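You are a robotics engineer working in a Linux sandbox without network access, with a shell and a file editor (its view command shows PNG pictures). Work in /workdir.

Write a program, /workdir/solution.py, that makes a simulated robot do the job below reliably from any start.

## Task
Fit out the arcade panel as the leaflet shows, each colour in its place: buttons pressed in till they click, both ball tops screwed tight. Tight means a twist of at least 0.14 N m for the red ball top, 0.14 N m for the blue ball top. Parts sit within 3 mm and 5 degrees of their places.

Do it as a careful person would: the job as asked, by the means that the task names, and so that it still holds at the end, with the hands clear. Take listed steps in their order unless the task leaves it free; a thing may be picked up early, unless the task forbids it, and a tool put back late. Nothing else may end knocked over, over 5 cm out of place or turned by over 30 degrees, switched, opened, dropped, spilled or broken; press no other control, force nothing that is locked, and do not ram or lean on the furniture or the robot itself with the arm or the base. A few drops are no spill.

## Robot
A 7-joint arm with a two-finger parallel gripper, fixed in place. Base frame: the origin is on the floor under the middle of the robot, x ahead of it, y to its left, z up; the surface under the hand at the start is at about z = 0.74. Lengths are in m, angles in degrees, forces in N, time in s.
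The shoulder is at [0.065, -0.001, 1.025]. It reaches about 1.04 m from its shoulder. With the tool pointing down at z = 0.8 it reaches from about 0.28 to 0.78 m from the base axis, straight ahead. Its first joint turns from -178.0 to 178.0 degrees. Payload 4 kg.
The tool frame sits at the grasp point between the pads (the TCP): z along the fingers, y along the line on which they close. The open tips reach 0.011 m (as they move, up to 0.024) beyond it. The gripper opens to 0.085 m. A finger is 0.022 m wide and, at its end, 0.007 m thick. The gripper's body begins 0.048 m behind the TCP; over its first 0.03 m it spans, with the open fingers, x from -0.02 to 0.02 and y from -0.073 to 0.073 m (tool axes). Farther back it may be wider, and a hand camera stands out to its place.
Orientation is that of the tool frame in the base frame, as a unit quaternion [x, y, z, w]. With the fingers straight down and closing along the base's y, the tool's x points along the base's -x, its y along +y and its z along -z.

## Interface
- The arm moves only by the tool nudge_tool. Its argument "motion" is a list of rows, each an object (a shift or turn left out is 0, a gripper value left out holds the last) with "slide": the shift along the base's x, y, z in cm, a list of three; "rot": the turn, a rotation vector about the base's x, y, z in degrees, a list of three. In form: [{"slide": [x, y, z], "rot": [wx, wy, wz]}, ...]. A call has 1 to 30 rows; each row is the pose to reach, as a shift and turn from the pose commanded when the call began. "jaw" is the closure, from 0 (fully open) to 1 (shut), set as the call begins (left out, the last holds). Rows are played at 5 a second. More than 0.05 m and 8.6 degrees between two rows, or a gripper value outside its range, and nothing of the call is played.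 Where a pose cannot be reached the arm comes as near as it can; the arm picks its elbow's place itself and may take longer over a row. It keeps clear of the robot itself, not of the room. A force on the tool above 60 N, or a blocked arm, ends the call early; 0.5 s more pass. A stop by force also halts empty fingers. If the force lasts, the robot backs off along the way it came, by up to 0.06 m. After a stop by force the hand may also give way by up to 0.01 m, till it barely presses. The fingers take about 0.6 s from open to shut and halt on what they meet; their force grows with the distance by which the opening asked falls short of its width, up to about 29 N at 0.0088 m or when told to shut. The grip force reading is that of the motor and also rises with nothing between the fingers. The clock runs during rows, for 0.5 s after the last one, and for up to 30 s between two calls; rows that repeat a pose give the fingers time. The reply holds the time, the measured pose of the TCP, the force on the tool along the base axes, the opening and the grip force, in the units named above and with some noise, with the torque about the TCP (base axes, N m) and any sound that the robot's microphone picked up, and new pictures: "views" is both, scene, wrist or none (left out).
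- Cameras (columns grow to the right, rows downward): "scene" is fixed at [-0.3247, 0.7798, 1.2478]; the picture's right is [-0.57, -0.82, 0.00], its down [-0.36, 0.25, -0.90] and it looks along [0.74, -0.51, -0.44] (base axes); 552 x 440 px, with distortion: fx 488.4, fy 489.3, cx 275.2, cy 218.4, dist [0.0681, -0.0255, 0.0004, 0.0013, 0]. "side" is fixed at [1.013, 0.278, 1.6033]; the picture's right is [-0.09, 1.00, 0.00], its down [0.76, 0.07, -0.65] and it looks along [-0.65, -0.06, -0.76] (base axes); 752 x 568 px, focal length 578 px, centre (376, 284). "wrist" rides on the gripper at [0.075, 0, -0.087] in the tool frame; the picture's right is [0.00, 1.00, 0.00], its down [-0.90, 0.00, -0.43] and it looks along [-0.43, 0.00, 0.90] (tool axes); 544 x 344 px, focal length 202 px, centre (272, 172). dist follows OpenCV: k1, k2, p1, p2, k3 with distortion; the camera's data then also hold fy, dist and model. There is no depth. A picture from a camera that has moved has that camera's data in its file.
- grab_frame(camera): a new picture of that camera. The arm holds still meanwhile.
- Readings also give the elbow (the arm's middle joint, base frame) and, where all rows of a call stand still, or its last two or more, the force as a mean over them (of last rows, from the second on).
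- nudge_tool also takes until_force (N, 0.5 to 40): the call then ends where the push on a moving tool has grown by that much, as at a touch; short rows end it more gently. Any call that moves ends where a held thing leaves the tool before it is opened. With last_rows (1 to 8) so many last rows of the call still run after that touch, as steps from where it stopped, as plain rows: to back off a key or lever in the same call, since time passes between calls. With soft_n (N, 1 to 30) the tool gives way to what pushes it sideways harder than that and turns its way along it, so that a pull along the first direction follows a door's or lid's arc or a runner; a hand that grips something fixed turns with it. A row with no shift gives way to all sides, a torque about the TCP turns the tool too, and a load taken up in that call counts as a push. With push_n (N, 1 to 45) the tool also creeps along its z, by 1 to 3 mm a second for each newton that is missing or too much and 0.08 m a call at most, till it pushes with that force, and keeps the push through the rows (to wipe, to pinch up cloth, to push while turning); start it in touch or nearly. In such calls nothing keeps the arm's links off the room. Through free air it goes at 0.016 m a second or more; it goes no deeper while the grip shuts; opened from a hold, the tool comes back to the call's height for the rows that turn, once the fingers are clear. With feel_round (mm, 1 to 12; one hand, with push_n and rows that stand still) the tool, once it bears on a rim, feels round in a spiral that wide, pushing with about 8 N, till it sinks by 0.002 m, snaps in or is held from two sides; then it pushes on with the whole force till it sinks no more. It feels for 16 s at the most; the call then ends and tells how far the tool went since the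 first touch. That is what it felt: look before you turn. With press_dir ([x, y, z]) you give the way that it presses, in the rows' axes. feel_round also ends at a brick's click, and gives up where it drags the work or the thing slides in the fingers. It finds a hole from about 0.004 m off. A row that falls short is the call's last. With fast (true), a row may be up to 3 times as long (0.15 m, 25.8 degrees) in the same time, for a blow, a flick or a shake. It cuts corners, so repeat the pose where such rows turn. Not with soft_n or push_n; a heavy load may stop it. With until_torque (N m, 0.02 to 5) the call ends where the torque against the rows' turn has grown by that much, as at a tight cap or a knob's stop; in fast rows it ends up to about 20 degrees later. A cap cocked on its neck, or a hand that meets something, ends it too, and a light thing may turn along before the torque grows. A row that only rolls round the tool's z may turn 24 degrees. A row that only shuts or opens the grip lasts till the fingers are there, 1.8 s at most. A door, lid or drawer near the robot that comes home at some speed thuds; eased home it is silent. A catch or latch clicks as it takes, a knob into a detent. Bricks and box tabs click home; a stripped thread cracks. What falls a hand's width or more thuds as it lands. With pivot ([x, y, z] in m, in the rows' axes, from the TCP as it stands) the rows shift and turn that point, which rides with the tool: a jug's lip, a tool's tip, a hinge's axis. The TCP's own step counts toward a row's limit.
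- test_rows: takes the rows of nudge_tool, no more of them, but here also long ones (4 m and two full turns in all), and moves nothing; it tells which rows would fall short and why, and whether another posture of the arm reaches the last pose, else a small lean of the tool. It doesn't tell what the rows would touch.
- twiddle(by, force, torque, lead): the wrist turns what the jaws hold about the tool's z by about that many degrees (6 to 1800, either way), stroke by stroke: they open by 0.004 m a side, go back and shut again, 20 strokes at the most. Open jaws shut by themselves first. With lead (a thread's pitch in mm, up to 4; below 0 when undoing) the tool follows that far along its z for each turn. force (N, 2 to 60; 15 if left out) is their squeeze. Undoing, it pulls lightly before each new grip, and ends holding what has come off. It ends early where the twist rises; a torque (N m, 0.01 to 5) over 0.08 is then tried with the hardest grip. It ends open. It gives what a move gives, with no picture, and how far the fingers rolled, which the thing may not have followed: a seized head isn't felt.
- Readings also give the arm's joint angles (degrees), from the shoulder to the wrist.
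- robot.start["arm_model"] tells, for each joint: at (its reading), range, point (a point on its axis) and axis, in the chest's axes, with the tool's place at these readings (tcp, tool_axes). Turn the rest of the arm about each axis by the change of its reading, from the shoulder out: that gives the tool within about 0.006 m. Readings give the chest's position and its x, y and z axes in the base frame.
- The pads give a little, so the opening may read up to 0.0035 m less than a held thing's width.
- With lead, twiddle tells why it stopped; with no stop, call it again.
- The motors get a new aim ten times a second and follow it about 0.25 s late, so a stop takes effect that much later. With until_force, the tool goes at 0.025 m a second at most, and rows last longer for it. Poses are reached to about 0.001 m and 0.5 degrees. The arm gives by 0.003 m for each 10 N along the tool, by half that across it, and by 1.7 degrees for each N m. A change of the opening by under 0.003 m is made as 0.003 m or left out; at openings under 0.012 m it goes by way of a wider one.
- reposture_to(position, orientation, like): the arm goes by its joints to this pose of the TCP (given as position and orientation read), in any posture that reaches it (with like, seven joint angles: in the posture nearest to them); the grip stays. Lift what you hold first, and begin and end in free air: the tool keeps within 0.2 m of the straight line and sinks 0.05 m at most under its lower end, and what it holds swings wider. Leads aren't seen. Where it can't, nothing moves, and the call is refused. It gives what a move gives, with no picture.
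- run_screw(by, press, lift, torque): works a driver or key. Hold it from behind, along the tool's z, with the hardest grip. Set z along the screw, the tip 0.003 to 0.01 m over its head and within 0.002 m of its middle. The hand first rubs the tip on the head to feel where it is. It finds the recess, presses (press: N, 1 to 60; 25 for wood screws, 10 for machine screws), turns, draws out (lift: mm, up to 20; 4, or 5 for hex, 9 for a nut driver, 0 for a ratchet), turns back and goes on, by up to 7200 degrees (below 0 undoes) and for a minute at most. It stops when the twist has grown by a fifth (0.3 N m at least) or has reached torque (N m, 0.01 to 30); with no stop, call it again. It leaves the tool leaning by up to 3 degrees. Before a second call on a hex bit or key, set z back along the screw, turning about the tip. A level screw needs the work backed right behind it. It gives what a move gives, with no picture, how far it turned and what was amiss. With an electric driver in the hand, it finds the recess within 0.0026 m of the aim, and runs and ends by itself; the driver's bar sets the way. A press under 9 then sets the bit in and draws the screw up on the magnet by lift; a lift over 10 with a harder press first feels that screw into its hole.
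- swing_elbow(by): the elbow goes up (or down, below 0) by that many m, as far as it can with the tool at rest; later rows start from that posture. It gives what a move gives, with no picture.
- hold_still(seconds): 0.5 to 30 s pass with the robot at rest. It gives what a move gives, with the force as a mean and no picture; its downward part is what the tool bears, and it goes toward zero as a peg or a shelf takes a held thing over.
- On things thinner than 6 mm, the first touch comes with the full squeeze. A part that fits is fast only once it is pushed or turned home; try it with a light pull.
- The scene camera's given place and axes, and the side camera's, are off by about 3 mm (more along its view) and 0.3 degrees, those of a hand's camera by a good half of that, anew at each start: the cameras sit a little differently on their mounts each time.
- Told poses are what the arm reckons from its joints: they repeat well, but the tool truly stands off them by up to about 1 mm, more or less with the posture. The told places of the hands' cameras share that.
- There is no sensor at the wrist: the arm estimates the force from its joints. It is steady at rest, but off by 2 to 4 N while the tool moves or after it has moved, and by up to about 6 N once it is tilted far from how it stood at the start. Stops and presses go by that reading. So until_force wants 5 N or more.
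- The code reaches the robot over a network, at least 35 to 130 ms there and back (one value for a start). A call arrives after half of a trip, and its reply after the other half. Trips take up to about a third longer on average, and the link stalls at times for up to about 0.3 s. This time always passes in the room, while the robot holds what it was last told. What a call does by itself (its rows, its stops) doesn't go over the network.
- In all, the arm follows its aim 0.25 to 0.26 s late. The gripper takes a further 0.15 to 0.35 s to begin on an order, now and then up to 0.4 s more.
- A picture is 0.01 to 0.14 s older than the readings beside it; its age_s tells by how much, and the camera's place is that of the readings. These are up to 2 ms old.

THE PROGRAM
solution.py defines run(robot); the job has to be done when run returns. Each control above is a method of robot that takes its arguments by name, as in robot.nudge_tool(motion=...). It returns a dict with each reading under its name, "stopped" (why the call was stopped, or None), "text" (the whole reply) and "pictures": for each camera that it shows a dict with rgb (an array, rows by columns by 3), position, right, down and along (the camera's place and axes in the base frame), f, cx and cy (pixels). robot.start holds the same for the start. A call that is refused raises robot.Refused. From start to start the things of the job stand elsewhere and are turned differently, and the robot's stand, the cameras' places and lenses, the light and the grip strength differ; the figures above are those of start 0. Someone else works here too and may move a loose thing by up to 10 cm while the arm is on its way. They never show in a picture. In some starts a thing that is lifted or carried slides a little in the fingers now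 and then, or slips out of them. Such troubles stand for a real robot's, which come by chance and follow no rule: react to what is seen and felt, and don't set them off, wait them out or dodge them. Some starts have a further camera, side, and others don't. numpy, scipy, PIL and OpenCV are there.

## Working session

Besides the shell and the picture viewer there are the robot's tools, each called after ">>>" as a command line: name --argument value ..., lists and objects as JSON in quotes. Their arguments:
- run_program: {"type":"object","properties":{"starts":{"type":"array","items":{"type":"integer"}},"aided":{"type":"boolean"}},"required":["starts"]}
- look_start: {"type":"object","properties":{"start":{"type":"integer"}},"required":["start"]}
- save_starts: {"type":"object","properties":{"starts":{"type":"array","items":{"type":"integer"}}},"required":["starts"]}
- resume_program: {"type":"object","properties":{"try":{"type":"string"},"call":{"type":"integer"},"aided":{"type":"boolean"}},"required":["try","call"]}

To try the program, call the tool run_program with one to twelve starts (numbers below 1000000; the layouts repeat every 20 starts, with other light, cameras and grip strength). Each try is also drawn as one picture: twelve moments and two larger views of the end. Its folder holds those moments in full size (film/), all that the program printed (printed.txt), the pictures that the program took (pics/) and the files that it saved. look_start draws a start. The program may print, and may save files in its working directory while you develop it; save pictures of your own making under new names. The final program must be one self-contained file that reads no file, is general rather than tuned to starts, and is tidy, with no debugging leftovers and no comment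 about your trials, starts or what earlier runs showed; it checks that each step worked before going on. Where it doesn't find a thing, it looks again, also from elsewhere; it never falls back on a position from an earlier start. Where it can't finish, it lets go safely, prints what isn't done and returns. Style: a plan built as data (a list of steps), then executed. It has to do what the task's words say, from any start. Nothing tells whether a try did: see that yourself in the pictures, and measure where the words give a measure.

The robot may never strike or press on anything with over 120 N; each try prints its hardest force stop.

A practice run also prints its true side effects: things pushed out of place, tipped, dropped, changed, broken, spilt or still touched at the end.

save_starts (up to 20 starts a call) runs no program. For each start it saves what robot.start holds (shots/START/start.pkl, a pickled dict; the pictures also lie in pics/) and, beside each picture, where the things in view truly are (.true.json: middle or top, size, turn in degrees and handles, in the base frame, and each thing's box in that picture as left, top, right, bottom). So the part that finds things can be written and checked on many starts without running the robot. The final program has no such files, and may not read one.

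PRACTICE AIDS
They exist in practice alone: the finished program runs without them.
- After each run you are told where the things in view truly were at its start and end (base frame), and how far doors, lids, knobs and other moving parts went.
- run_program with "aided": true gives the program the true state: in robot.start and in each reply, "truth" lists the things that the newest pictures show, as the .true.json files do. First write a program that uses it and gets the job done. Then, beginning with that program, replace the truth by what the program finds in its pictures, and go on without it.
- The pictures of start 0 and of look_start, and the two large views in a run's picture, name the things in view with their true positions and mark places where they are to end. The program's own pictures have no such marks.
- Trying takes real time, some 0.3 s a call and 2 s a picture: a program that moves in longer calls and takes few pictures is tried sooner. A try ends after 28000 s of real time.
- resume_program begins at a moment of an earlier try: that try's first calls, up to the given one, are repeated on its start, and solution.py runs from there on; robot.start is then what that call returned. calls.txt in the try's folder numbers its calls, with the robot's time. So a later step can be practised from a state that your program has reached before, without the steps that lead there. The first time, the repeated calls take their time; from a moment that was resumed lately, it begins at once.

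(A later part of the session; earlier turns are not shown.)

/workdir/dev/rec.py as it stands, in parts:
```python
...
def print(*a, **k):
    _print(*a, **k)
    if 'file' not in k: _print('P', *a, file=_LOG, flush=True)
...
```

>>> run_program --starts '[6004,6105,6206,6307,6408,6509,6610,6711,6812,6903,7001,7102]'

```text
start 6004: the program ran to its end; ended at 916 s after 547 calls; force stops 0; side effects: none; picture: runs/027_start6004/film.png
truly, at the start (base frame, m): shaft sleeve middle [0.275, 0.316, 0.778], turned 45.0 degrees; dust disc middle [0.228, 0.362, 0.774], turned 45.0 degrees; shaft sleeve middle [0.401, 0.19, 0.778], turned 45.0 degrees; dust disc middle [0.447, 0.143, 0.774], turned 45.0 degrees; red arcade button middle [0.65, 0.141, 0.771], turned 45.0 degrees; yellow arcade button middle [0.551, 0.042, 0.771], turned 45.0 degrees; green arcade button middle [0.601, -0.008, 0.771], turned 45.0 degrees; blue arcade button middle [0.338, 0.253, 0.771], turned 45.0 degrees; white arcade button middle [0.65, 0.042, 0.771], turned 45.0 degrees; purple arcade button middle [0.078, 0.516, 0.771], turned 45.0 degrees; green arcade button middle [0.177, 0.615, 0.771], turned 45.0 degrees; white arcade button middle [0.177, 0.516, 0.771], turned 45.0 degrees; red arcade button middle [0.127, 0.565, 0.771], turned 45.0 degrees; yellow arcade button middle [0.127, 0.466, 0.771], turned 45.0 degrees; purple arcade button middle [0.7, 0.091, 0.771], turned 45.0 degrees; blue arcade button middle [0.601, 0.091, 0.771], turned 45.0 degrees
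truly, at the end (base frame, m): shaft sleeve middle [0.302, 0.493, 0.842], turned 45.0 degrees; dust disc middle [0.302, 0.493, 0.828], turned 0.0 degrees; shaft sleeve middle [0.472, 0.323, 0.842], turned 45.0 degrees; dust disc middle [0.472, 0.323, 0.828], turned 45.0 degrees; red arcade button middle [0.595, 0.229, 0.823], turned 48.0 degrees; yellow arcade button middle [0.4, 0.432, 0.823], turned 0.0 degrees; green arcade button middle [0.531, 0.284, 0.823], turned 45.0 degrees; blue arcade button middle [0.332, 0.424, 0.823], turned 45.0 degrees; white arcade button middle [0.569, 0.263, 0.823], turned 0.0 degrees; purple arcade button middle [0.396, 0.369, 0.823], turned 75.0 degrees; green arcade button middle [0.425, 0.399, 0.823], turned 105.0 degrees; white arcade button middle [0.37, 0.403, 0.823], turned 49.0 degrees; red arcade button middle [0.362, 0.454, 0.823], turned 45.0 degrees; yellow arcade button middle [0.502, 0.254, 0.823], turned 45.0 degrees; purple arcade button middle [0.54, 0.233, 0.823], turned 15.0 degrees; blue arcade button middle [0.565, 0.199, 0.823], turned 56.0 degrees
the ball top resists a twist of 0.53 N m
the ball top resists a twist of 0.49 N m

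start 6105: the program ran to its end; ended at 1127 s after 809 calls; force stops 0; side effects: none; picture: runs/027_start6105/film.png
truly, at the start (base frame, m): shaft sleeve middle [0.275, 0.316, 0.778], turned 45.0 degrees; dust disc middle [0.228, 0.362, 0.774], turned 45.0 degrees; shaft sleeve middle [0.401, 0.19, 0.778], turned 45.0 degrees; dust disc middle [0.447, 0.143, 0.774], turned 45.0 degrees; red arcade button middle [0.65, 0.141, 0.771], turned 45.0 degrees; yellow arcade button middle [0.551, 0.042, 0.771], turned 45.0 degrees; green arcade button middle [0.601, -0.008, 0.771], turned 45.0 degrees; blue arcade button middle [0.338, 0.253, 0.771], turned 45.0 degrees; white arcade button middle [0.65, 0.042, 0.771], turned 45.0 degrees; purple arcade button middle [0.078, 0.516, 0.771], turned 45.0 degrees; green arcade button middle [0.177, 0.615, 0.771], turned 45.0 degrees; white arcade button middle [0.177, 0.516, 0.771], turned 45.0 degrees; red arcade button middle [0.127, 0.565, 0.771], turned 45.0 degrees; yellow arcade button middle [0.127, 0.466, 0.771], turned 45.0 degrees; purple arcade button middle [0.7, 0.091, 0.771], turned 45.0 degrees; blue arcade button middle [0.601, 0.091, 0.771], turned 45.0 degrees
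truly, at the end (base frame, m): shaft sleeve middle [0.275, 0.316, 0.778], turned 45.0 degrees; dust disc middle [0.228, 0.362, 0.774], turned 45.0 degrees; shaft sleeve middle [0.401, 0.19, 0.778], turned 45.0 degrees; dust disc middle [0.447, 0.143, 0.774], turned 45.0 degrees; red arcade button middle [0.416, 0.331, 0.841], turned -80.0 degrees; yellow arcade button middle [0.551, 0.042, 0.771], turned 45.0 degrees; green arcade button middle [0.601, -0.007, 0.771], turned 45.0 degrees; blue arcade button middle [0.338, 0.253, 0.771], turned 45.0 degrees; white arcade button middle [0.65, 0.042, 0.771], turned 45.0 degrees; purple arcade button middle [0.078, 0.516, 0.771], turned 45.0 degrees; green arcade button middle [0.177, 0.615, 0.771], turned 45.0 degrees; white arcade button middle [0.177, 0.516, 0.771], turned 45.0 degrees; red arcade button middle [0.362, 0.454, 0.823], turned 46.0 degrees; yellow arcade button middle [0.127, 0.466, 0.771], turned 45.0 degrees; purple arcade button middle [0.7, 0.091, 0.771], turned 45.0 degrees; blue arcade button middle [0.601, 0.092, 0.771], turned 45.0 degrees
red button at player 1 back 1: the button did not click
red button at player 1 back 1: the part does not go on
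red button at player 1 back 1: the part does not go on
red button at player 1 back 1: the part does not go on
red button at player 1 back 1: the part does not go on
red button at player 1 back 1: the part does not go on
red button at player 1 back 1: the part does not go on
red button at player 1 back 1: the part does not go on
red button at player 1 back 1: the part does not go on
red button at player 1 back 1: the part does not go on
red button at player 1 back 1: the part does not go on
red button at player 1 back 1: the part does not go on
stopped: the red button at player 1 back 1 could not be fitted
not done: red button at player 1 back 1, yellow button at player 1 back 2, green button at player 1 back 3, blue button at player 1 front 1, white button at player 1 front 2, purple button at player 1 front 3, green button at player 2 back 1, white button at player 2 back 2, red button at player 2 back 3, yellow button at player 2 front 1, purple button at player 2 front 2, blue button at player 2 front 3, orange button at start, black sleeve at player 1 stick, black sleeve at player 2 stick, black disc at player 1 stick, black disc at player 2 stick, red ball at player 1 stick, blue ball at player 2 stick

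start 6206: the program ran to its end; ended at 893 s after 521 calls; force stops 0; side effects: none; picture: runs/027_start6206/film.png
truly, at the start (base frame, m): shaft sleeve middle [0.275, 0.316, 0.778], turned 45.0 degrees; dust disc middle [0.228, 0.362, 0.774], turned 45.0 degrees; shaft sleeve middle [0.401, 0.19, 0.778], turned 45.0 degrees; dust disc middle [0.447, 0.143, 0.774], turned 45.0 degrees; red arcade button middle [0.65, 0.141, 0.771], turned 45.0 degrees; yellow arcade button middle [0.551, 0.042, 0.771], turned 45.0 degrees; green arcade button middle [0.601, -0.008, 0.771], turned 45.0 degrees; blue arcade button middle [0.338, 0.253, 0.771], turned 45.0 degrees; white arcade button middle [0.65, 0.042, 0.771], turned 45.0 degrees; purple arcade button middle [0.078, 0.516, 0.771], turned 45.0 degrees; green arcade button middle [0.177, 0.615, 0.771], turned 45.0 degrees; white arcade button middle [0.177, 0.516, 0.771], turned 45.0 degrees; red arcade button middle [0.127, 0.565, 0.771], turned 45.0 degrees; yellow arcade button middle [0.127, 0.466, 0.771], turned 45.0 degrees; purple arcade button middle [0.7, 0.091, 0.771], turned 45.0 degrees; blue arcade button middle [0.601, 0.091, 0.771], turned 45.0 degrees
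truly, at the end (base frame, m): shaft sleeve middle [0.302, 0.493, 0.842], turned 45.0 degrees; dust disc middle [0.302, 0.493, 0.828], turned 45.0 degrees; shaft sleeve middle [0.472, 0.323, 0.842], turned 48.0 degrees; dust disc middle [0.472, 0.323, 0.828], turned 47.0 degrees; red arcade button middle [0.595, 0.229, 0.823], turned 49.0 degrees; yellow arcade button middle [0.502, 0.254, 0.823], turned 56.0 degrees; green arcade button middle [0.531, 0.284, 0.823], turned 45.0 degrees; blue arcade button middle [0.332, 0.424, 0.823], turned 45.0 degrees; white arcade button middle [0.57, 0.263, 0.823], turned 0.0 degrees; purple arcade button middle [0.396, 0.369, 0.823], turned 75.0 degrees; green arcade button middle [0.425, 0.398, 0.823], turned 105.0 degrees; white arcade button middle [0.37, 0.403, 0.823], turned 60.0 degrees; red arcade button middle [0.362, 0.454, 0.823], turned 45.0 degrees; yellow arcade button middle [0.4, 0.432, 0.823], turned 0.0 degrees; purple arcade button middle [0.54, 0.233, 0.823], turned 11.0 degrees; blue arcade button middle [0.565, 0.199, 0.823], turned 56.0 degrees
the ball top resists a twist of 0.67 N m
the ball top resists a twist of 0.52 N m

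start 6307: the program ran to its end; ended at 888 s after 528 calls; force stops 0; side effects: none; picture: runs/027_start6307/film.png
truly, at the start (base frame, m): shaft sleeve middle [0.275, 0.316, 0.778], turned 45.0 degrees; dust disc middle [0.228, 0.362, 0.774], turned 45.0 degrees; shaft sleeve middle [0.401, 0.19, 0.778], turned 45.0 degrees; dust disc middle [0.447, 0.143, 0.774], turned 45.0 degrees; red arcade button middle [0.65, 0.141, 0.771], turned 45.0 degrees; yellow arcade button middle [0.551, 0.042, 0.771], turned 45.0 degrees; green arcade button middle [0.601, -0.008, 0.771], turned 45.0 degrees; blue arcade button middle [0.338, 0.253, 0.771], turned 45.0 degrees; white arcade button middle [0.65, 0.042, 0.771], turned 45.0 degrees; purple arcade button middle [0.078, 0.516, 0.771], turned 45.0 degrees; green arcade button middle [0.177, 0.615, 0.771], turned 45.0 degrees; white arcade button middle [0.177, 0.516, 0.771], turned 45.0 degrees; red arcade button middle [0.127, 0.565, 0.771], turned 45.0 degrees; yellow arcade button middle [0.127, 0.466, 0.771], turned 45.0 degrees; purple arcade button middle [0.7, 0.091, 0.771], turned 45.0 degrees; blue arcade button middle [0.601, 0.091, 0.771], turned 45.0 degrees
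truly, at the end (base frame, m): shaft sleeve middle [0.303, 0.494, 0.842], turned 45.0 degrees; dust disc middle [0.303, 0.494, 0.828], turned 45.0 degrees; shaft sleeve middle [0.472, 0.324, 0.842], turned 45.0 degrees; dust disc middle [0.472, 0.323, 0.828], turned 46.0 degrees; red arcade button middle [0.595, 0.229, 0.823], turned 48.0 degrees; yellow arcade button middle [0.502, 0.254, 0.823], turned 45.0 degrees; green arcade button middle [0.532, 0.284, 0.823], turned 45.0 degrees; blue arcade button middle [0.332, 0.424, 0.823], turned 45.0 degrees; white arcade button middle [0.57, 0.263, 0.823], turned 0.0 degrees; purple arcade button middle [0.396, 0.369, 0.823], turned 75.0 degrees; green arcade button middle [0.426, 0.399, 0.823], turned 105.0 degrees; white arcade button middle [0.37, 0.403, 0.823], turned 60.0 degrees; red arcade button middle [0.362, 0.454, 0.823], turned 45.0 degrees; yellow arcade button middle [0.4, 0.433, 0.823], turned 0.0 degrees; purple arcade button middle [0.54, 0.233, 0.823], turned 15.0 degrees; blue arcade button middle [0.565, 0.199, 0.823], turned 57.0 degrees
red button at player 2 back 3: the part is not between the fingers
the ball top resists a twist of 0.67 N m
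the ball top resists a twist of 0.55 N m

start 6408: the program ran to its end; ended at 862 s after 521 calls; force stops 0; side effects: none; picture: runs/027_start6408/film.png
truly, at the start (base frame, m): shaft sleeve middle [0.275, 0.316, 0.778], turned 45.0 degrees; dust disc middle [0.228, 0.362, 0.774], turned 45.0 degrees; shaft sleeve middle [0.401, 0.19, 0.778], turned 45.0 degrees; dust disc middle [0.447, 0.143, 0.774], turned 45.0 degrees; red arcade button middle [0.65, 0.141, 0.771], turned 45.0 degrees; yellow arcade button middle [0.551, 0.042, 0.771], turned 45.0 degrees; green arcade button middle [0.601, -0.008, 0.771], turned 45.0 degrees; blue arcade button middle [0.338, 0.253, 0.771], turned 45.0 degrees; white arcade button middle [0.65, 0.042, 0.771], turned 45.0 degrees; purple arcade button middle [0.078, 0.516, 0.771], turned 45.0 degrees; green arcade button middle [0.177, 0.615, 0.771], turned 45.0 degrees; white arcade button middle [0.177, 0.516, 0.771], turned 45.0 degrees; red arcade button middle [0.127, 0.565, 0.771], turned 45.0 degrees; yellow arcade button middle [0.127, 0.466, 0.771], turned 45.0 degrees; purple arcade button middle [0.7, 0.091, 0.771], turned 45.0 degrees; blue arcade button middle [0.601, 0.091, 0.771], turned 45.0 degrees
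truly, at the end (base frame, m): shaft sleeve middle [0.303, 0.494, 0.842], turned 45.0 degrees; dust disc middle [0.303, 0.494, 0.828], turned 0.0 degrees; shaft sleeve middle [0.473, 0.324, 0.842], turned 45.0 degrees; dust disc middle [0.473, 0.324, 0.828], turned 45.0 degrees; red arcade button middle [0.595, 0.229, 0.823], turned 49.0 degrees; yellow arcade button middle [0.502, 0.254, 0.823], turned 45.0 degrees; green arcade button middle [0.532, 0.284, 0.823], turned 45.0 degrees; blue arcade button middle [0.332, 0.424, 0.823], turned 45.0 degrees; white arcade button middle [0.57, 0.263, 0.823], turned 1.0 degrees; purple arcade button middle [0.396, 0.369, 0.823], turned 75.0 degrees; green arcade button middle [0.426, 0.399, 0.823], turned 105.0 degrees; white arcade button middle [0.37, 0.403, 0.823], turned 60.0 degrees; red arcade button middle [0.362, 0.454, 0.823], turned 45.0 degrees; yellow arcade button middle [0.4, 0.432, 0.823], turned 0.0 degrees; purple arcade button middle [0.54, 0.233, 0.823], turned 15.0 degrees; blue arcade button middle [0.566, 0.199, 0.823], turned 55.0 degrees
the ball top resists a twist of 0.40 N m
the ball top resists a twist of 0.49 N m

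start 6509: the program ran to its end; ended at 967 s after 586 calls; force stops 0; side effects: none; picture: runs/027_start6509/film.png
truly, at the start (base frame, m): shaft sleeve middle [0.275, 0.316, 0.778], turned 45.0 degrees; dust disc middle [0.228, 0.362, 0.774], turned 45.0 degrees; shaft sleeve middle [0.401, 0.19, 0.778], turned 45.0 degrees; dust disc middle [0.447, 0.143, 0.774], turned 45.0 degrees; red arcade button middle [0.65, 0.141, 0.771], turned 45.0 degrees; yellow arcade button middle [0.551, 0.042, 0.771], turned 45.0 degrees; green arcade button middle [0.601, -0.007, 0.771], turned 45.0 degrees; blue arcade button middle [0.338, 0.253, 0.771], turned 45.0 degrees; white arcade button middle [0.65, 0.042, 0.771], turned 45.0 degrees; purple arcade button middle [0.077, 0.516, 0.771], turned 45.0 degrees; green arcade button middle [0.176, 0.615, 0.771], turned 45.0 degrees; white arcade button middle [0.176, 0.516, 0.771], turned 45.0 degrees; red arcade button middle [0.127, 0.565, 0.771], turned 45.0 degrees; yellow arcade button middle [0.127, 0.466, 0.771], turned 45.0 degrees; purple arcade button middle [0.7, 0.092, 0.771], turned 45.0 degrees; blue arcade button middle [0.601, 0.092, 0.771], turned 45.0 degrees
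truly, at the end (base frame, m): shaft sleeve middle [0.302, 0.493, 0.842], turned 44.0 degrees; dust disc middle [0.303, 0.494, 0.828], turned 45.0 degrees; shaft sleeve middle [0.472, 0.323, 0.842], turned 45.0 degrees; dust disc middle [0.473, 0.323, 0.828], turned 45.0 degrees; red arcade button middle [0.595, 0.229, 0.823], turned 49.0 degrees; yellow arcade button middle [0.502, 0.254, 0.823], turned 45.0 degrees; green arcade button middle [0.531, 0.284, 0.823], turned 45.0 degrees; blue arcade button middle [0.332, 0.424, 0.823], turned 45.0 degrees; white arcade button middle [0.57, 0.263, 0.823], turned 0.0 degrees; purple arcade button middle [0.396, 0.369, 0.823], turned -27.0 degrees; green arcade button middle [0.425, 0.398, 0.823], turned 105.0 degrees; white arcade button middle [0.37, 0.403, 0.823], turned 60.0 degrees; red arcade button middle [0.362, 0.454, 0.823], turned 45.0 degrees; yellow arcade button middle [0.4, 0.432, 0.823], turned 11.0 degrees; purple arcade button middle [0.54, 0.233, 0.823], turned 15.0 degrees; blue arcade button middle [0.565, 0.199, 0.823], turned 55.0 degrees
purple button at player 1 front 3: a move ended early (stopped in row 1: the held thing left the tool)
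purple button at player 1 front 3: the part has dropped
purple button at player 1 front 3: the part has to be stood up first
the ball top resists a twist of 0.53 N m
the ball top resists a twist of 0.51 N m

start 6610: the program ran to its end; ended at 851 s after 528 calls; force stops 0; side effects: none; picture: runs/027_start6610/film.png
truly, at the start (base frame, m): shaft sleeve middle [0.275, 0.316, 0.778], turned 45.0 degrees; dust disc middle [0.228, 0.362, 0.774], turned 45.0 degrees; shaft sleeve middle [0.401, 0.19, 0.778], turned 45.0 degrees; dust disc middle [0.447, 0.143, 0.774], turned 45.0 degrees; red arcade button middle [0.65, 0.141, 0.771], turned 45.0 degrees; yellow arcade button middle [0.551, 0.042, 0.771], turned 45.0 degrees; green arcade button middle [0.601, -0.008, 0.771], turned 45.0 degrees; blue arcade button middle [0.338, 0.253, 0.771], turned 45.0 degrees; white arcade button middle [0.65, 0.042, 0.771], turned 45.0 degrees; purple arcade button middle [0.078, 0.516, 0.771], turned 45.0 degrees; green arcade button middle [0.177, 0.615, 0.771], turned 45.0 degrees; white arcade button middle [0.177, 0.516, 0.771], turned 45.0 degrees; red arcade button middle [0.127, 0.565, 0.771], turned 45.0 degrees; yellow arcade button middle [0.127, 0.466, 0.771], turned 45.0 degrees; purple arcade button middle [0.7, 0.091, 0.771], turned 45.0 degrees; blue arcade button middle [0.601, 0.091, 0.771], turned 45.0 degrees
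truly, at the end (base frame, m): shaft sleeve middle [0.302, 0.493, 0.842], turned 46.0 degrees; dust disc middle [0.302, 0.493, 0.828], turned 45.0 degrees; shaft sleeve middle [0.472, 0.323, 0.842], turned 45.0 degrees; dust disc middle [0.472, 0.323, 0.828], turned 45.0 degrees; red arcade button middle [0.595, 0.229, 0.823], turned 27.0 degrees; yellow arcade button middle [0.502, 0.254, 0.823], turned 45.0 degrees; green arcade button middle [0.532, 0.284, 0.823], turned 45.0 degrees; blue arcade button middle [0.332, 0.424, 0.823], turned 45.0 degrees; white arcade button middle [0.57, 0.263, 0.823], turned 0.0 degrees; purple arcade button middle [0.396, 0.369, 0.823], turned 75.0 degrees; green arcade button middle [0.425, 0.398, 0.823], turned 104.0 degrees; white arcade button middle [0.37, 0.403, 0.823], turned 60.0 degrees; red arcade button middle [0.362, 0.453, 0.823], turned -59.0 degrees; yellow arcade button middle [0.4, 0.432, 0.823], turned 0.0 degrees; purple arcade button middle [0.54, 0.233, 0.823], turned 14.0 degrees; blue arcade button middle [0.565, 0.199, 0.823], turned 56.0 degrees
red button at player 1 back 1: the part is no longer where it was
the ball top resists a twist of 0.60 N m
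the ball top resists a twist of 0.67 N m

start 6711: the program ran to its end; ended at 870 s after 516 calls; force stops 0; side effects: none; picture: runs/027_start6711/film.png
truly, at the start (base frame, m): shaft sleeve middle [0.275, 0.316, 0.778], turned 45.0 degrees; dust disc middle [0.228, 0.362, 0.774], turned 45.0 degrees; shaft sleeve middle [0.401, 0.19, 0.778], turned 45.0 degrees; dust disc middle [0.447, 0.143, 0.774], turned 45.0 degrees; red arcade button middle [0.65, 0.141, 0.771], turned 45.0 degrees; yellow arcade button middle [0.551, 0.042, 0.771], turned 45.0 degrees; green arcade button middle [0.601, -0.008, 0.771], turned 45.0 degrees; blue arcade button middle [0.338, 0.253, 0.771], turned 45.0 degrees; white arcade button middle [0.65, 0.042, 0.771], turned 45.0 degrees; purple arcade button middle [0.078, 0.516, 0.771], turned 45.0 degrees; green arcade button middle [0.177, 0.615, 0.771], turned 45.0 degrees; white arcade button middle [0.177, 0.516, 0.771], turned 45.0 degrees; red arcade button middle [0.127, 0.565, 0.771], turned 45.0 degrees; yellow arcade button middle [0.127, 0.466, 0.771], turned 45.0 degrees; purple arcade button middle [0.7, 0.091, 0.771], turned 45.0 degrees; blue arcade button middle [0.601, 0.091, 0.771], turned 45.0 degrees
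truly, at the end (base frame, m): shaft sleeve middle [0.302, 0.493, 0.842], turned 45.0 degrees; dust disc middle [0.302, 0.493, 0.828], turned 0.0 degrees; shaft sleeve middle [0.472, 0.323, 0.842], turned 45.0 degrees; dust disc middle [0.472, 0.323, 0.828], turned 0.0 degrees; red arcade button middle [0.595, 0.228, 0.823], turned 49.0 degrees; yellow arcade button middle [0.502, 0.254, 0.823], turned 45.0 degrees; green arcade button middle [0.531, 0.284, 0.823], turned 45.0 degrees; blue arcade button middle [0.332, 0.424, 0.823], turned 45.0 degrees; white arcade button middle [0.57, 0.262, 0.823], turned 2.0 degrees; purple arcade button middle [0.396, 0.369, 0.823], turned 78.0 degrees; green arcade button middle [0.425, 0.398, 0.823], turned 105.0 degrees; white arcade button middle [0.37, 0.403, 0.823], turned 60.0 degrees; red arcade button middle [0.362, 0.453, 0.823], turned 45.0 degrees; yellow arcade button middle [0.4, 0.432, 0.823], turned 0.0 degrees; purple arcade button middle [0.54, 0.233, 0.823], turned 6.0 degrees; blue arcade button middle [0.565, 0.199, 0.823], turned 56.0 degrees
the ball top resists a twist of 0.52 N m
the ball top resists a twist of 0.51 N m

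start 6812: the program ran to its end; ended at 824 s after 515 calls; force stops 0; side effects: none; picture: runs/027_start6812/film.png
truly, at the start (base frame, m): shaft sleeve middle [0.275, 0.316, 0.778], turned 45.0 degrees; dust disc middle [0.228, 0.362, 0.774], turned 45.0 degrees; shaft sleeve middle [0.401, 0.19, 0.778], turned 45.0 degrees; dust disc middle [0.447, 0.143, 0.774], turned 45.0 degrees; red arcade button middle [0.65, 0.141, 0.771], turned 45.0 degrees; yellow arcade button middle [0.551, 0.042, 0.771], turned 45.0 degrees; green arcade button middle [0.601, -0.008, 0.771], turned 45.0 degrees; blue arcade button middle [0.338, 0.253, 0.771], turned 45.0 degrees; white arcade button middle [0.65, 0.042, 0.771], turned 45.0 degrees; purple arcade button middle [0.078, 0.516, 0.771], turned 45.0 degrees; green arcade button middle [0.177, 0.615, 0.771], turned 45.0 degrees; white arcade button middle [0.177, 0.516, 0.771], turned 45.0 degrees; red arcade button middle [0.127, 0.565, 0.771], turned 45.0 degrees; yellow arcade button middle [0.127, 0.466, 0.771], turned 45.0 degrees; purple arcade button middle [0.7, 0.091, 0.771], turned 45.0 degrees; blue arcade button middle [0.601, 0.091, 0.771], turned 45.0 degrees
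truly, at the end (base frame, m): shaft sleeve middle [0.302, 0.493, 0.842], turned 45.0 degrees; dust disc middle [0.302, 0.493, 0.828], turned 45.0 degrees; shaft sleeve middle [0.472, 0.324, 0.842], turned 45.0 degrees; dust disc middle [0.472, 0.323, 0.828], turned 45.0 degrees; red arcade button middle [0.595, 0.229, 0.823], turned 30.0 degrees; yellow arcade button middle [0.502, 0.254, 0.823], turned 45.0 degrees; green arcade button middle [0.531, 0.284, 0.823], turned 45.0 degrees; blue arcade button middle [0.332, 0.424, 0.823], turned 45.0 degrees; white arcade button middle [0.57, 0.263, 0.823], turned 0.0 degrees; purple arcade button middle [0.396, 0.369, 0.823], turned 80.0 degrees; green arcade button middle [0.425, 0.399, 0.823], turned 101.0 degrees; white arcade button middle [0.37, 0.403, 0.823], turned 49.0 degrees; red arcade button middle [0.362, 0.454, 0.823], turned 45.0 degrees; yellow arcade button middle [0.4, 0.432, 0.823], turned 0.0 degrees; purple arcade button middle [0.54, 0.233, 0.823], turned 15.0 degrees; blue arcade button middle [0.565, 0.199, 0.823], turned 56.0 degrees
the ball top resists a twist of 0.71 N m
the ball top resists a twist of 0.73 N m

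start 6903: the program ran to its end; ended at 929 s after 544 calls; force stops 0; side effects: none; picture: runs/027_start6903/film.png
truly, at the start (base frame, m): shaft sleeve middle [0.275, 0.316, 0.778], turned 45.0 degrees; dust disc middle [0.228, 0.362, 0.774], turned 45.0 degrees; shaft sleeve middle [0.401, 0.19, 0.778], turned 45.0 degrees; dust disc middle [0.447, 0.143, 0.774], turned 45.0 degrees; red arcade button middle [0.65, 0.141, 0.771], turned 45.0 degrees; yellow arcade button middle [0.551, 0.042, 0.771], turned 45.0 degrees; green arcade button middle [0.601, -0.007, 0.771], turned 45.0 degrees; blue arcade button middle [0.338, 0.253, 0.771], turned 45.0 degrees; white arcade button middle [0.65, 0.042, 0.771], turned 45.0 degrees; purple arcade button middle [0.077, 0.516, 0.771], turned 45.0 degrees; green arcade button middle [0.176, 0.615, 0.771], turned 45.0 degrees; white arcade button middle [0.176, 0.516, 0.771], turned 45.0 degrees; red arcade button middle [0.127, 0.565, 0.771], turned 45.0 degrees; yellow arcade button middle [0.127, 0.466, 0.771], turned 45.0 degrees; purple arcade button middle [0.7, 0.092, 0.771], turned 45.0 degrees; blue arcade button middle [0.601, 0.092, 0.771], turned 45.0 degrees
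truly, at the end (base frame, m): shaft sleeve middle [0.302, 0.493, 0.842], turned 45.0 degrees; dust disc middle [0.302, 0.493, 0.828], turned 0.0 degrees; shaft sleeve middle [0.472, 0.324, 0.842], turned 45.0 degrees; dust disc middle [0.472, 0.324, 0.828], turned 45.0 degrees; red arcade button middle [0.362, 0.453, 0.823], turned -11.0 degrees; yellow arcade button middle [0.502, 0.254, 0.823], turned 45.0 degrees; green arcade button middle [0.531, 0.284, 0.823], turned 45.0 degrees; blue arcade button middle [0.332, 0.424, 0.823], turned 45.0 degrees; white arcade button middle [0.57, 0.263, 0.823], turned 0.0 degrees; purple arcade button middle [0.396, 0.369, 0.823], turned 75.0 degrees; green arcade button middle [0.425, 0.398, 0.823], turned 105.0 degrees; white arcade button middle [0.37, 0.403, 0.823], turned 60.0 degrees; red arcade button middle [0.595, 0.229, 0.823], turned 105.0 degrees; yellow arcade button middle [0.4, 0.432, 0.823], turned 0.0 degrees; purple arcade button middle [0.54, 0.233, 0.823], turned 14.0 degrees; blue arcade button middle [0.565, 0.199, 0.823], turned 56.0 degrees
red button at player 1 back 1: the part is no longer where it was
the ball top resists a twist of 0.57 N m
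the ball top resists a twist of 0.63 N m

start 7001: the program ran to its end; ended at 840 s after 522 calls; force stops 0; side effects: none; picture: runs/027_start7001/film.png
truly, at the start (base frame, m): shaft sleeve middle [0.275, 0.316, 0.778], turned 45.0 degrees; dust disc middle [0.228, 0.362, 0.774], turned 45.0 degrees; shaft sleeve middle [0.401, 0.19, 0.778], turned 45.0 degrees; dust disc middle [0.447, 0.143, 0.774], turned 45.0 degrees; red arcade button middle [0.65, 0.141, 0.771], turned 45.0 degrees; yellow arcade button middle [0.551, 0.042, 0.771], turned 45.0 degrees; green arcade button middle [0.601, -0.008, 0.771], turned 45.0 degrees; blue arcade button middle [0.338, 0.253, 0.771], turned 45.0 degrees; white arcade button middle [0.65, 0.042, 0.771], turned 45.0 degrees; purple arcade button middle [0.078, 0.516, 0.771], turned 45.0 degrees; green arcade button middle [0.177, 0.615, 0.771], turned 45.0 degrees; white arcade button middle [0.177, 0.516, 0.771], turned 45.0 degrees; red arcade button middle [0.127, 0.565, 0.771], turned 45.0 degrees; yellow arcade button middle [0.127, 0.466, 0.771], turned 45.0 degrees; purple arcade button middle [0.7, 0.091, 0.771], turned 45.0 degrees; blue arcade button middle [0.601, 0.091, 0.771], turned 45.0 degrees
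truly, at the end (base frame, m): shaft sleeve middle [0.303, 0.493, 0.842], turned 45.0 degrees; dust disc middle [0.303, 0.494, 0.828], turned 45.0 degrees; shaft sleeve middle [0.472, 0.324, 0.842], turned 45.0 degrees; dust disc middle [0.472, 0.323, 0.828], turned 45.0 degrees; red arcade button middle [0.595, 0.229, 0.823], turned 48.0 degrees; yellow arcade button middle [0.502, 0.254, 0.823], turned 45.0 degrees; green arcade button middle [0.532, 0.284, 0.823], turned 45.0 degrees; blue arcade button middle [0.332, 0.424, 0.823], turned 45.0 degrees; white arcade button middle [0.57, 0.263, 0.823], turned 0.0 degrees; purple arcade button middle [0.396, 0.369, 0.823], turned 75.0 degrees; green arcade button middle [0.426, 0.398, 0.823], turned 103.0 degrees; white arcade button middle [0.37, 0.403, 0.823], turned 60.0 degrees; red arcade button middle [0.362, 0.454, 0.823], turned 45.0 degrees; yellow arcade button middle [0.4, 0.432, 0.823], turned 0.0 degrees; purple arcade button middle [0.54, 0.233, 0.823], turned 13.0 degrees; blue arcade button middle [0.565, 0.199, 0.823], turned 56.0 degrees
the ball top resists a twist of 0.64 N m
the ball top resists a twist of 0.68 N m

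start 7102: the program ran to its end; ended at 896 s after 534 calls; force stops 0; side effects: none; picture: runs/027_start7102/film.png
truly, at the start (base frame, m): shaft sleeve middle [0.275, 0.316, 0.778], turned 45.0 degrees; dust disc middle [0.228, 0.362, 0.774], turned 45.0 degrees; shaft sleeve middle [0.401, 0.19, 0.778], turned 45.0 degrees; dust disc middle [0.447, 0.143, 0.774], turned 45.0 degrees; yellow arcade button middle [0.551, 0.042, 0.771], turned 45.0 degrees; green arcade button middle [0.601, -0.008, 0.771], turned 45.0 degrees; blue arcade button middle [0.338, 0.253, 0.771], turned 45.0 degrees; white arcade button middle [0.65, 0.042, 0.771], turned 45.0 degrees; purple arcade button middle [0.078, 0.516, 0.771], turned 45.0 degrees; green arcade button middle [0.177, 0.615, 0.771], turned 45.0 degrees; white arcade button middle [0.177, 0.516, 0.771], turned 45.0 degrees; red arcade button middle [0.127, 0.565, 0.771], turned 45.0 degrees; yellow arcade button middle [0.127, 0.466, 0.771], turned 45.0 degrees; purple arcade button middle [0.7, 0.091, 0.771], turned 45.0 degrees; blue arcade button middle [0.601, 0.091, 0.771], turned 45.0 degrees; orange arcade button middle [0.226, 0.565, 0.771], turned 45.0 degrees
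truly, at the end (base frame, m): shaft sleeve middle [0.302, 0.493, 0.842], turned 45.0 degrees; dust disc middle [0.302, 0.494, 0.828], turned 90.0 degrees; shaft sleeve middle [0.472, 0.323, 0.842], turned 45.0 degrees; dust disc middle [0.473, 0.323, 0.828], turned 60.0 degrees; red arcade button middle [0.595, 0.229, 0.823], turned 49.0 degrees; yellow arcade button middle [0.502, 0.254, 0.823], turned 45.0 degrees; green arcade button middle [0.531, 0.284, 0.823], turned 45.0 degrees; blue arcade button middle [0.332, 0.424, 0.823], turned 45.0 degrees; white arcade button middle [0.569, 0.263, 0.823], turned 0.0 degrees; purple arcade button middle [0.396, 0.369, 0.823], turned 75.0 degrees; green arcade button middle [0.425, 0.398, 0.823], turned 104.0 degrees; white arcade button middle [0.37, 0.403, 0.823], turned 60.0 degrees; red arcade button middle [0.362, 0.454, 0.823], turned 45.0 degrees; yellow arcade button middle [0.4, 0.432, 0.823], turned 0.0 degrees; purple arcade button middle [0.54, 0.233, 0.823], turned 15.0 degrees; blue arcade button middle [0.565, 0.199, 0.823], turned 56.0 degrees
the ball top resists a twist of 0.56 N m
the ball top resists a twist of 0.47 N m
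```

```bash
cd /workdir && ls runs/027_start6105 && sed -n 20,60p runs/027_start6105/calls.txt | cut -c1-330
```

```text
calls.txt
film
film.png
pics
printed.txt
solution.py
20 40.6 s nudge_tool
21 40.7 s grab_frame
22 43.9 s nudge_tool
23 44.0 s grab_frame
24 52.0 s nudge_tool
25 52.0 s grab_frame
26 54.7 s nudge_tool
27 56.1 s nudge_tool
28 56.2 s grab_frame
29 58.5 s nudge_tool
30 58.6 s grab_frame
31 59.7 s nudge_tool
32 61.5 s nudge_tool
33 62.7 s nudge_tool
34 64.0 s nudge_tool
35 66.0 s nudge_tool
36 66.1 s grab_frame
37 67.6 s nudge_tool
38 69.4 s nudge_tool
39 70.8 s nudge_tool
40 71.6 s nudge_tool
41 73.0 s nudge_tool
42 74.4 s nudge_tool
43 76.4 s nudge_tool
44 77.5 s nudge_tool
45 82.3 s nudge_tool
46 83.1 s nudge_tool
47 84.3 s nudge_tool
48 84.4 s grab_frame
49 85.7 s nudge_tool
50 88.0 s nudge_tool
51 96.5 s reposture_to
52 97.5 s nudge_tool
53 99.6 s nudge_tool
54 101.2 s nudge_tool
55 102.4 s nudge_tool
56 102.5 s grab_frame
57 103.6 s nudge_tool
58 107.8 s nudge_tool
59 109.0 s nudge_tool
60 109.1 s grab_frame
```

View /workdir/runs/027_start6105/film.png

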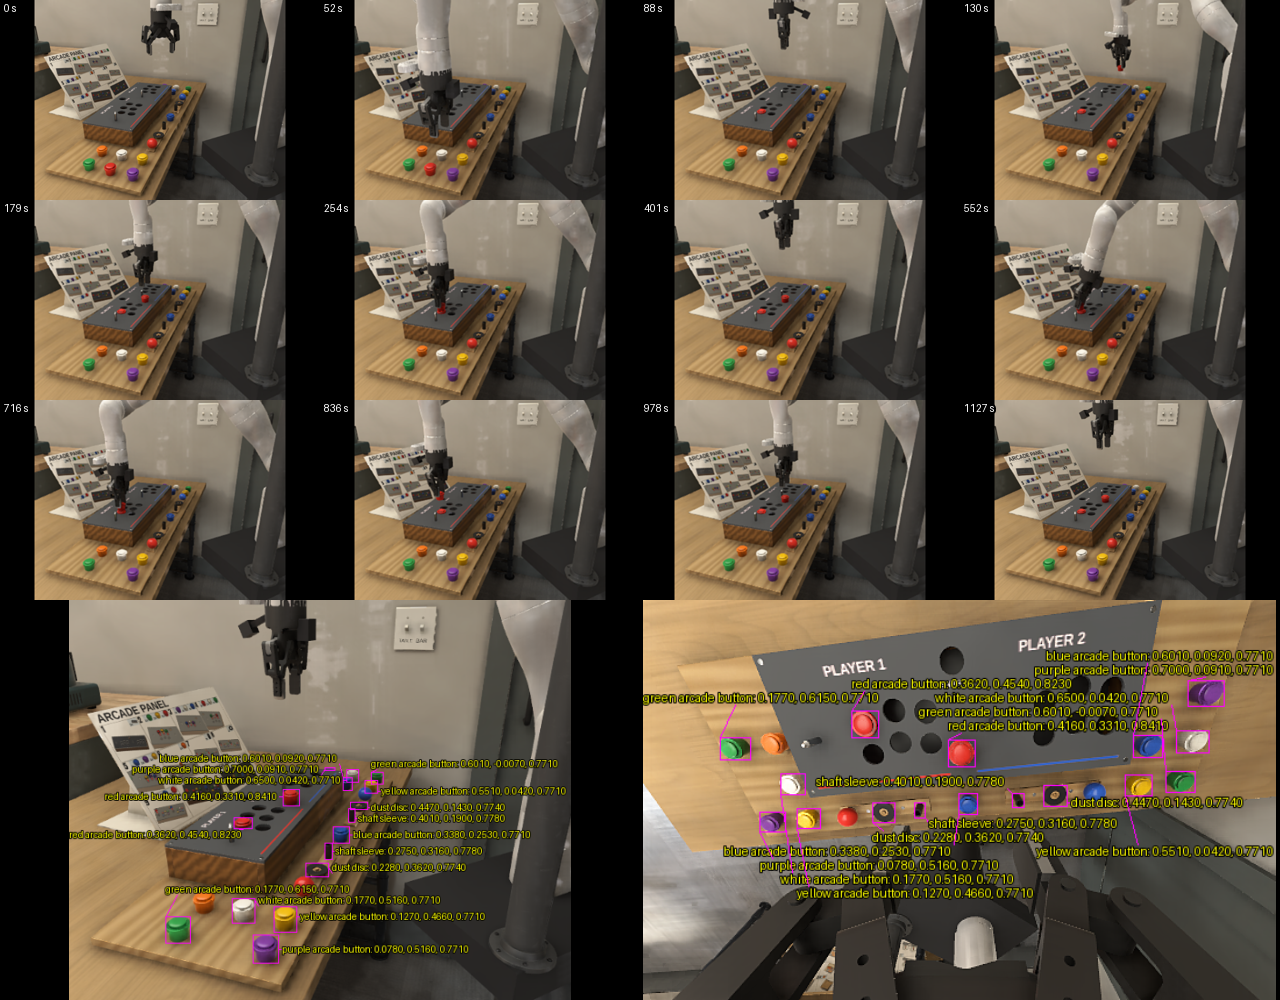

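```bash
cd /workdir && cat > solution.py <<'EOF'
def run(robot):
    print({k: v for k, v in robot.start.items() if k not in ("pictures", "arm_model", "truth")})
EOF
cat dev/build.sh; sed -n 1,80p dev/stats.py; ls dev
```

```text
#!/bin/bash
cd /workdir; cat src/[a-y]_*.py dev/rec.py $@ > solution.py; python3 -m pyflakes solution.py 2>/dev/null | head; python3 -c "import ast;ast.parse(open('solution.py').read())"; wc -l solution.py
import sys,glob,re,collections
import numpy as np
np.set_printoptions(suppress=True,precision=2,linewidth=220)
D=collections.defaultdict(list)
for r in sorted(glob.glob(f'runs/{sys.argv[1]}_*')):
    kind=None;n=r.split('start')[1]
    for l in open(r+'/log.txt'):
        m=re.match(r'T grasp (\w+) (\w+) .*tilt=(-?[\d.]+), shift=(-?[\d.]+), width=([\d.]+), wide=([\d.]+)',l)
        if m: kind=m[2]; D['grasp',kind,'tilt%s slack%.0f shift%.0f'%(m[3],(float(m[6])-float(m[5]))*1000,abs(float(m[4]))*1000)].append((0,n))
        m=re.match(r'T (lowered|felt|pressed) \w+ (\w+) .*above=(-?[\d.]+)',l)
        if m: D[m[1],m[2]].append((float(m[3])*1000,n))
        m=re.match(r'T A  part=<\w+ (\w+) .*share=(-?[\d.]+) colours=(.*)',l)
        if m: D['A',m[1],'nocolour' if 'set()' in m[3] else 'colour'].append((float(m[2]),n))
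        m=re.match(r'T B  part=<\w+ (\w+) .*? m(-?[\d.]+)',l)
        if m: D['B',m[1]].append((float(m[2]),n))
        m=re.match(r'T C  view=\S+ held=<\w+ (\w+) \[(.*?)\].*fit=<\w+ \w+ \[(.*?)\] ax\[(.*?)\] m(-?[\d.]+)',l)
        if m:
            a,b,ax=(np.array(m[k].split(),float) for k in (2,3,4))
            D['Cmatch',m[1]].append((float(m[5]),n)); D['Cdz',m[1]].append(((b-a)[2],n)); D['Cdx',m[1]].append(((b-a)[0],n)); D['Cax',m[1]].append((ax[0],n))
        m=re.match(r'T D \w+ (\w+) .*off=\[(.*?)\] down=(-?[\d.]+) up=(-?[\d.]+)',l)
        if m: D['Ddown',m[1]].append((float(m[3]),n)); D['Dmargin',m[1]].append((float(m[3])-float(m[4]),n)); D['Doff',m[1]].append((float(m[2].split()[2]),n))
        m=re.match(r'T follow .*shift=\[(.*?)\] share=([\d.]+)',l)
        if m: D['followshare',].append((float(m[2]),n)); D['followshift',].append((np.hypot(*np.array(m[1].split(),float)[:2]),n))
        if l.startswith('T study'): D['study',].append((float(re.search(r'part=<.*? m(-?[\d.]+)',l)[1]),n))
        if ' repos ' in l: D['repos',].append((0,n))
for k in sorted(D):
    v=sorted(D[k]); x=np.array([a for a,_ in v])
    print(' '.join(k),len(v),*([] if not x.any() else ['min %.2f(%s) %.2f | %.2f | %.2f max %.2f(%s)'%(v[0][0],v[0][1],*np.percentile(x,[10,50,90]),v[-1][0],v[-1][1])]))
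across.py
ba.py
base.py
build.sh
cal008.pkl
e1.py
e2.py
e3.py
e4.py
e5.py
e6.py
ends.py
final.sh
final_before_wrap.py
final_v1.py
final_v2.py
geo.py
lib.py
mont.py
rec.py
show.py
src_v1
src_v2
src_v3
stats.py
t1.py
t10.py
t11.py
t12.py
t13.py
t14.py
t15.py
t16.py
t17.py
t18.py
t19.py
t2.py
t20.py
t21.py
t22.py
t23.py
t24.py
t25.py
t26.py
t27.py
t28.py
t29.py
t3.py
t30.py
t4.py
t5.py
t6.py
t7.py
t8.py
t9.py
x1.py
x2.py
x3.py
x4.py
x5.py
x6.py
x7.py
x8.py
```

>>> resume_program --try "027_start6105" --call 43

```text
start 6105: the program ran to its end; ended at 76 s after 0 calls; force stops 0; side effects: button b02 is still touched; picture: runs/028_start6105/film.png
truly, at the start (base frame, m): shaft sleeve middle [0.275, 0.316, 0.778], turned 45.0 degrees; dust disc middle [0.228, 0.362, 0.774], turned 45.0 degrees; shaft sleeve middle [0.401, 0.19, 0.778], turned 45.0 degrees; dust disc middle [0.447, 0.143, 0.774], turned 45.0 degrees; red arcade button middle [0.65, 0.141, 0.771], turned 45.0 degrees; yellow arcade button middle [0.551, 0.042, 0.771], turned 45.0 degrees; green arcade button middle [0.601, -0.008, 0.771], turned 45.0 degrees; blue arcade button middle [0.338, 0.253, 0.771], turned 45.0 degrees; white arcade button middle [0.65, 0.042, 0.771], turned 45.0 degrees; purple arcade button middle [0.078, 0.516, 0.771], turned 45.0 degrees; green arcade button middle [0.177, 0.615, 0.771], turned 45.0 degrees; white arcade button middle [0.177, 0.516, 0.771], turned 45.0 degrees; red arcade button middle [0.127, 0.565, 0.771], turned 45.0 degrees; yellow arcade button middle [0.127, 0.466, 0.771], turned 45.0 degrees; purple arcade button middle [0.7, 0.091, 0.771], turned 45.0 degrees; blue arcade button middle [0.601, 0.091, 0.771], turned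 45.0 degrees
truly, at the end (base frame, m): shaft sleeve middle [0.275, 0.316, 0.778], turned 45.0 degrees; dust disc middle [0.228, 0.362, 0.774], turned 45.0 degrees; shaft sleeve middle [0.401, 0.19, 0.778], turned 45.0 degrees; dust disc middle [0.447, 0.143, 0.774], turned 45.0 degrees; red arcade button middle [0.65, 0.141, 0.771], turned 45.0 degrees; yellow arcade button middle [0.551, 0.042, 0.771], turned 45.0 degrees; green arcade button middle [0.601, -0.008, 0.771], turned 45.0 degrees; blue arcade button middle [0.338, 0.253, 0.771], turned 45.0 degrees; white arcade button middle [0.65, 0.042, 0.771], turned 45.0 degrees; purple arcade button middle [0.078, 0.516, 0.771], turned 45.0 degrees; green arcade button middle [0.177, 0.615, 0.771], turned 45.0 degrees; white arcade button middle [0.177, 0.516, 0.771], turned 45.0 degrees; red arcade button middle [0.362, 0.454, 0.823], turned 45.0 degrees; yellow arcade button middle [0.127, 0.466, 0.771], turned 45.0 degrees; purple arcade button middle [0.7, 0.091, 0.771], turned 45.0 degrees; blue arcade button middle [0.601, 0.091, 0.771], turned 45.0 degrees
{'stopped': None, 'text': "time: 76.4\nposition: [0.3626, 0.4541, 0.8609]\norientation: [0.925, 0.38, 0.0, 0.0]\ncontact_force: [-2.4, -2.5, 15.8]\nwrist_torque: [-0.27, 0.02, 0.07]\nopening: 0.0\ngrasp_force: 15.0\njoint angles: [53.5, 42.0, -4.7, 80.4, 3.6, 57.7, -14.2]\nelbow: [0.232, 0.2229, 1.338]\njoints allow a turn about the tool's z of: [200.0, -230.0]\nchest position: [-0.0002, -0.0002, 1.0248]\nchest axes: [[1.0, 0.0, 0.0002], [0.0, 1.0, 0.0003], [-0.0002, -0.0003, 1.0]]\nheard: snap", 'time': 76.4, 'position': [0.3626, 0.4541, 0.8609], 'orientation': [0.925, 0.38, 0.0, 0.0], 'contact_force': [-2.4, -2.5, 15.8], 'wrist_torque': [-0.27, 0.02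, 0.07], 'opening': 0.0, 'grasp_force': 15.0, 'joint angles': [53.5, 42.0, -4.7, 80.4, 3.6, 57.7, -14.2], 'elbow': [0.232, 0.2229, 1.338], "joints allow a turn about the tool's z of": [200.0, -230.0], 'chest position': [-0.0002, -0.0002, 1.0248], 'chest axes': [[1.0, 0.0, 0.0002], [0.0, 1.0, 0.0003], [-0.0002, -0.0003, 1.0]], 'heard': 'snap'}
```

>>> resume_program --try "027_start6105" --call 44

```text
start 6105: the program ran to its end; ended at 78 s after 0 calls; force stops 0; side effects: none; picture: runs/029_start6105/film.png
truly, at the start (base frame, m): shaft sleeve middle [0.275, 0.316, 0.778], turned 45.0 degrees; dust disc middle [0.228, 0.362, 0.774], turned 45.0 degrees; shaft sleeve middle [0.401, 0.19, 0.778], turned 45.0 degrees; dust disc middle [0.447, 0.143, 0.774], turned 45.0 degrees; red arcade button middle [0.65, 0.141, 0.771], turned 45.0 degrees; yellow arcade button middle [0.551, 0.042, 0.771], turned 45.0 degrees; green arcade button middle [0.601, -0.008, 0.771], turned 45.0 degrees; blue arcade button middle [0.338, 0.253, 0.771], turned 45.0 degrees; white arcade button middle [0.65, 0.042, 0.771], turned 45.0 degrees; purple arcade button middle [0.078, 0.516, 0.771], turned 45.0 degrees; green arcade button middle [0.177, 0.615, 0.771], turned 45.0 degrees; white arcade button middle [0.177, 0.516, 0.771], turned 45.0 degrees; red arcade button middle [0.127, 0.565, 0.771], turned 45.0 degrees; yellow arcade button middle [0.127, 0.466, 0.771], turned 45.0 degrees; purple arcade button middle [0.7, 0.091, 0.771], turned 45.0 degrees; blue arcade button middle [0.601, 0.091, 0.771], turned 45.0 degrees
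truly, at the end (base frame, m): shaft sleeve middle [0.275, 0.316, 0.778], turned 45.0 degrees; dust disc middle [0.228, 0.362, 0.774], turned 45.0 degrees; shaft sleeve middle [0.401, 0.19, 0.778], turned 45.0 degrees; dust disc middle [0.447, 0.143, 0.774], turned 45.0 degrees; red arcade button middle [0.65, 0.141, 0.771], turned 45.0 degrees; yellow arcade button middle [0.551, 0.042, 0.771], turned 45.0 degrees; green arcade button middle [0.601, -0.008, 0.771], turned 45.0 degrees; blue arcade button middle [0.338, 0.253, 0.771], turned 45.0 degrees; white arcade button middle [0.65, 0.042, 0.771], turned 45.0 degrees; purple arcade button middle [0.078, 0.516, 0.771], turned 45.0 degrees; green arcade button middle [0.177, 0.615, 0.771], turned 45.0 degrees; white arcade button middle [0.177, 0.516, 0.771], turned 45.0 degrees; red arcade button middle [0.362, 0.454, 0.823], turned 45.0 degrees; yellow arcade button middle [0.127, 0.466, 0.771], turned 45.0 degrees; purple arcade button middle [0.7, 0.091, 0.771], turned 45.0 degrees; blue arcade button middle [0.601, 0.091, 0.771], turned 45.0 degrees
{'stopped': None, 'text': "time: 77.5\nposition: [0.3623, 0.4536, 0.9238]\norientation: [0.925, 0.38, 0.0, -0.001]\ncontact_force: [0.0, 0.4, 1.8]\nwrist_torque: [0.07, 0.01, -0.13]\nopening: 0.0\ngrasp_force: 20.2\njoint angles: [53.3, 37.8, -5.1, 75.7, 3.3, 66.6, -14.0]\nelbow: [0.218, 0.2029, 1.358]\njoints allow a turn about the tool's z of: [200.0, -220.0]\nchest position: [-0.0, 0.0001, 1.0248]\nchest axes: [[1.0, 0.0, 0.0], [0.0, 1.0, 0.0], [0.0, 0.0, 1.0]]", 'time': 77.5, 'position': [0.3623, 0.4536, 0.9238], 'orientation': [0.925, 0.38, 0.0, -0.001], 'contact_force': [0.0, 0.4, 1.8], 'wrist_torque': [0.07, 0.01, -0.13], 'opening': 0.0, 'grasp_force': 20.2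, 'joint angles': [53.3, 37.8, -5.1, 75.7, 3.3, 66.6, -14.0], 'elbow': [0.218, 0.2029, 1.358], "joints allow a turn about the tool's z of": [200.0, -220.0], 'chest position': [-0.0, 0.0001, 1.0248], 'chest axes': [[1.0, 0.0, 0.0], [0.0, 1.0, 0.0], [0.0, 0.0, 1.0]]}
```

>>> resume_program --try "027_start6105" --call 45

```text
start 6105: the program ran to its end; ended at 82 s after 0 calls; force stops 0; side effects: none; picture: runs/030_start6105/film.png
truly, at the start (base frame, m): shaft sleeve middle [0.275, 0.316, 0.778], turned 45.0 degrees; dust disc middle [0.228, 0.362, 0.774], turned 45.0 degrees; shaft sleeve middle [0.401, 0.19, 0.778], turned 45.0 degrees; dust disc middle [0.447, 0.143, 0.774], turned 45.0 degrees; red arcade button middle [0.65, 0.141, 0.771], turned 45.0 degrees; yellow arcade button middle [0.551, 0.042, 0.771], turned 45.0 degrees; green arcade button middle [0.601, -0.008, 0.771], turned 45.0 degrees; blue arcade button middle [0.338, 0.253, 0.771], turned 45.0 degrees; white arcade button middle [0.65, 0.042, 0.771], turned 45.0 degrees; purple arcade button middle [0.078, 0.516, 0.771], turned 45.0 degrees; green arcade button middle [0.177, 0.615, 0.771], turned 45.0 degrees; white arcade button middle [0.177, 0.516, 0.771], turned 45.0 degrees; red arcade button middle [0.127, 0.565, 0.771], turned 45.0 degrees; yellow arcade button middle [0.127, 0.466, 0.771], turned 45.0 degrees; purple arcade button middle [0.7, 0.091, 0.771], turned 45.0 degrees; blue arcade button middle [0.601, 0.091, 0.771], turned 45.0 degrees
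truly, at the end (base frame, m): shaft sleeve middle [0.275, 0.316, 0.778], turned 45.0 degrees; dust disc middle [0.228, 0.362, 0.774], turned 45.0 degrees; shaft sleeve middle [0.401, 0.19, 0.778], turned 45.0 degrees; dust disc middle [0.447, 0.143, 0.774], turned 45.0 degrees; red arcade button middle [0.65, 0.141, 0.771], turned 45.0 degrees; yellow arcade button middle [0.551, 0.042, 0.771], turned 45.0 degrees; green arcade button middle [0.601, -0.008, 0.771], turned 45.0 degrees; blue arcade button middle [0.338, 0.253, 0.771], turned 45.0 degrees; white arcade button middle [0.65, 0.042, 0.771], turned 45.0 degrees; purple arcade button middle [0.078, 0.516, 0.771], turned 45.0 degrees; green arcade button middle [0.177, 0.615, 0.771], turned 45.0 degrees; white arcade button middle [0.177, 0.516, 0.771], turned 45.0 degrees; red arcade button middle [0.362, 0.454, 0.823], turned 45.0 degrees; yellow arcade button middle [0.127, 0.466, 0.771], turned 45.0 degrees; purple arcade button middle [0.7, 0.091, 0.771], turned 45.0 degrees; blue arcade button middle [0.601, 0.091, 0.771], turned 45.0 degrees
{'stopped': None, 'text': "time: 82.3\nposition: [0.6358, 0.1182, 0.9235]\norientation: [-0.478, 0.878, 0.0, 0.001]\ncontact_force: [-1.6, 1.9, 1.3]\nwrist_torque: [-0.29, -0.31, 0.11]\nopening: 0.0497\ngrasp_force: 0.0\njoint angles: [28.8, 46.3, 37.1, 65.9, -26.9, 75.8, -117.1]\nelbow: [0.332, 0.1419, 1.313]\njoints allow a turn about the tool's z of: [70.0, -330.0]\nchest position: [-0.0, 0.0001, 1.0248]\nchest axes: [[1.0, 0.0, 0.0], [0.0, 1.0, 0.0], [0.0, 0.0, 1.0]]", 'time': 82.3, 'position': [0.6358, 0.1182, 0.9235], 'orientation': [-0.478, 0.878, 0.0, 0.001], 'contact_force': [-1.6, 1.9, 1.3], 'wrist_torque': [-0.29, -0.31, 0.11], 'opening': 0.0497, 'grasp_force':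 0.0, 'joint angles': [28.8, 46.3, 37.1, 65.9, -26.9, 75.8, -117.1], 'elbow': [0.332, 0.1419, 1.313], "joints allow a turn about the tool's z of": [70.0, -330.0], 'chest position': [-0.0, 0.0001, 1.0248], 'chest axes': [[1.0, 0.0, 0.0], [0.0, 1.0, 0.0], [0.0, 0.0, 1.0]]}
```

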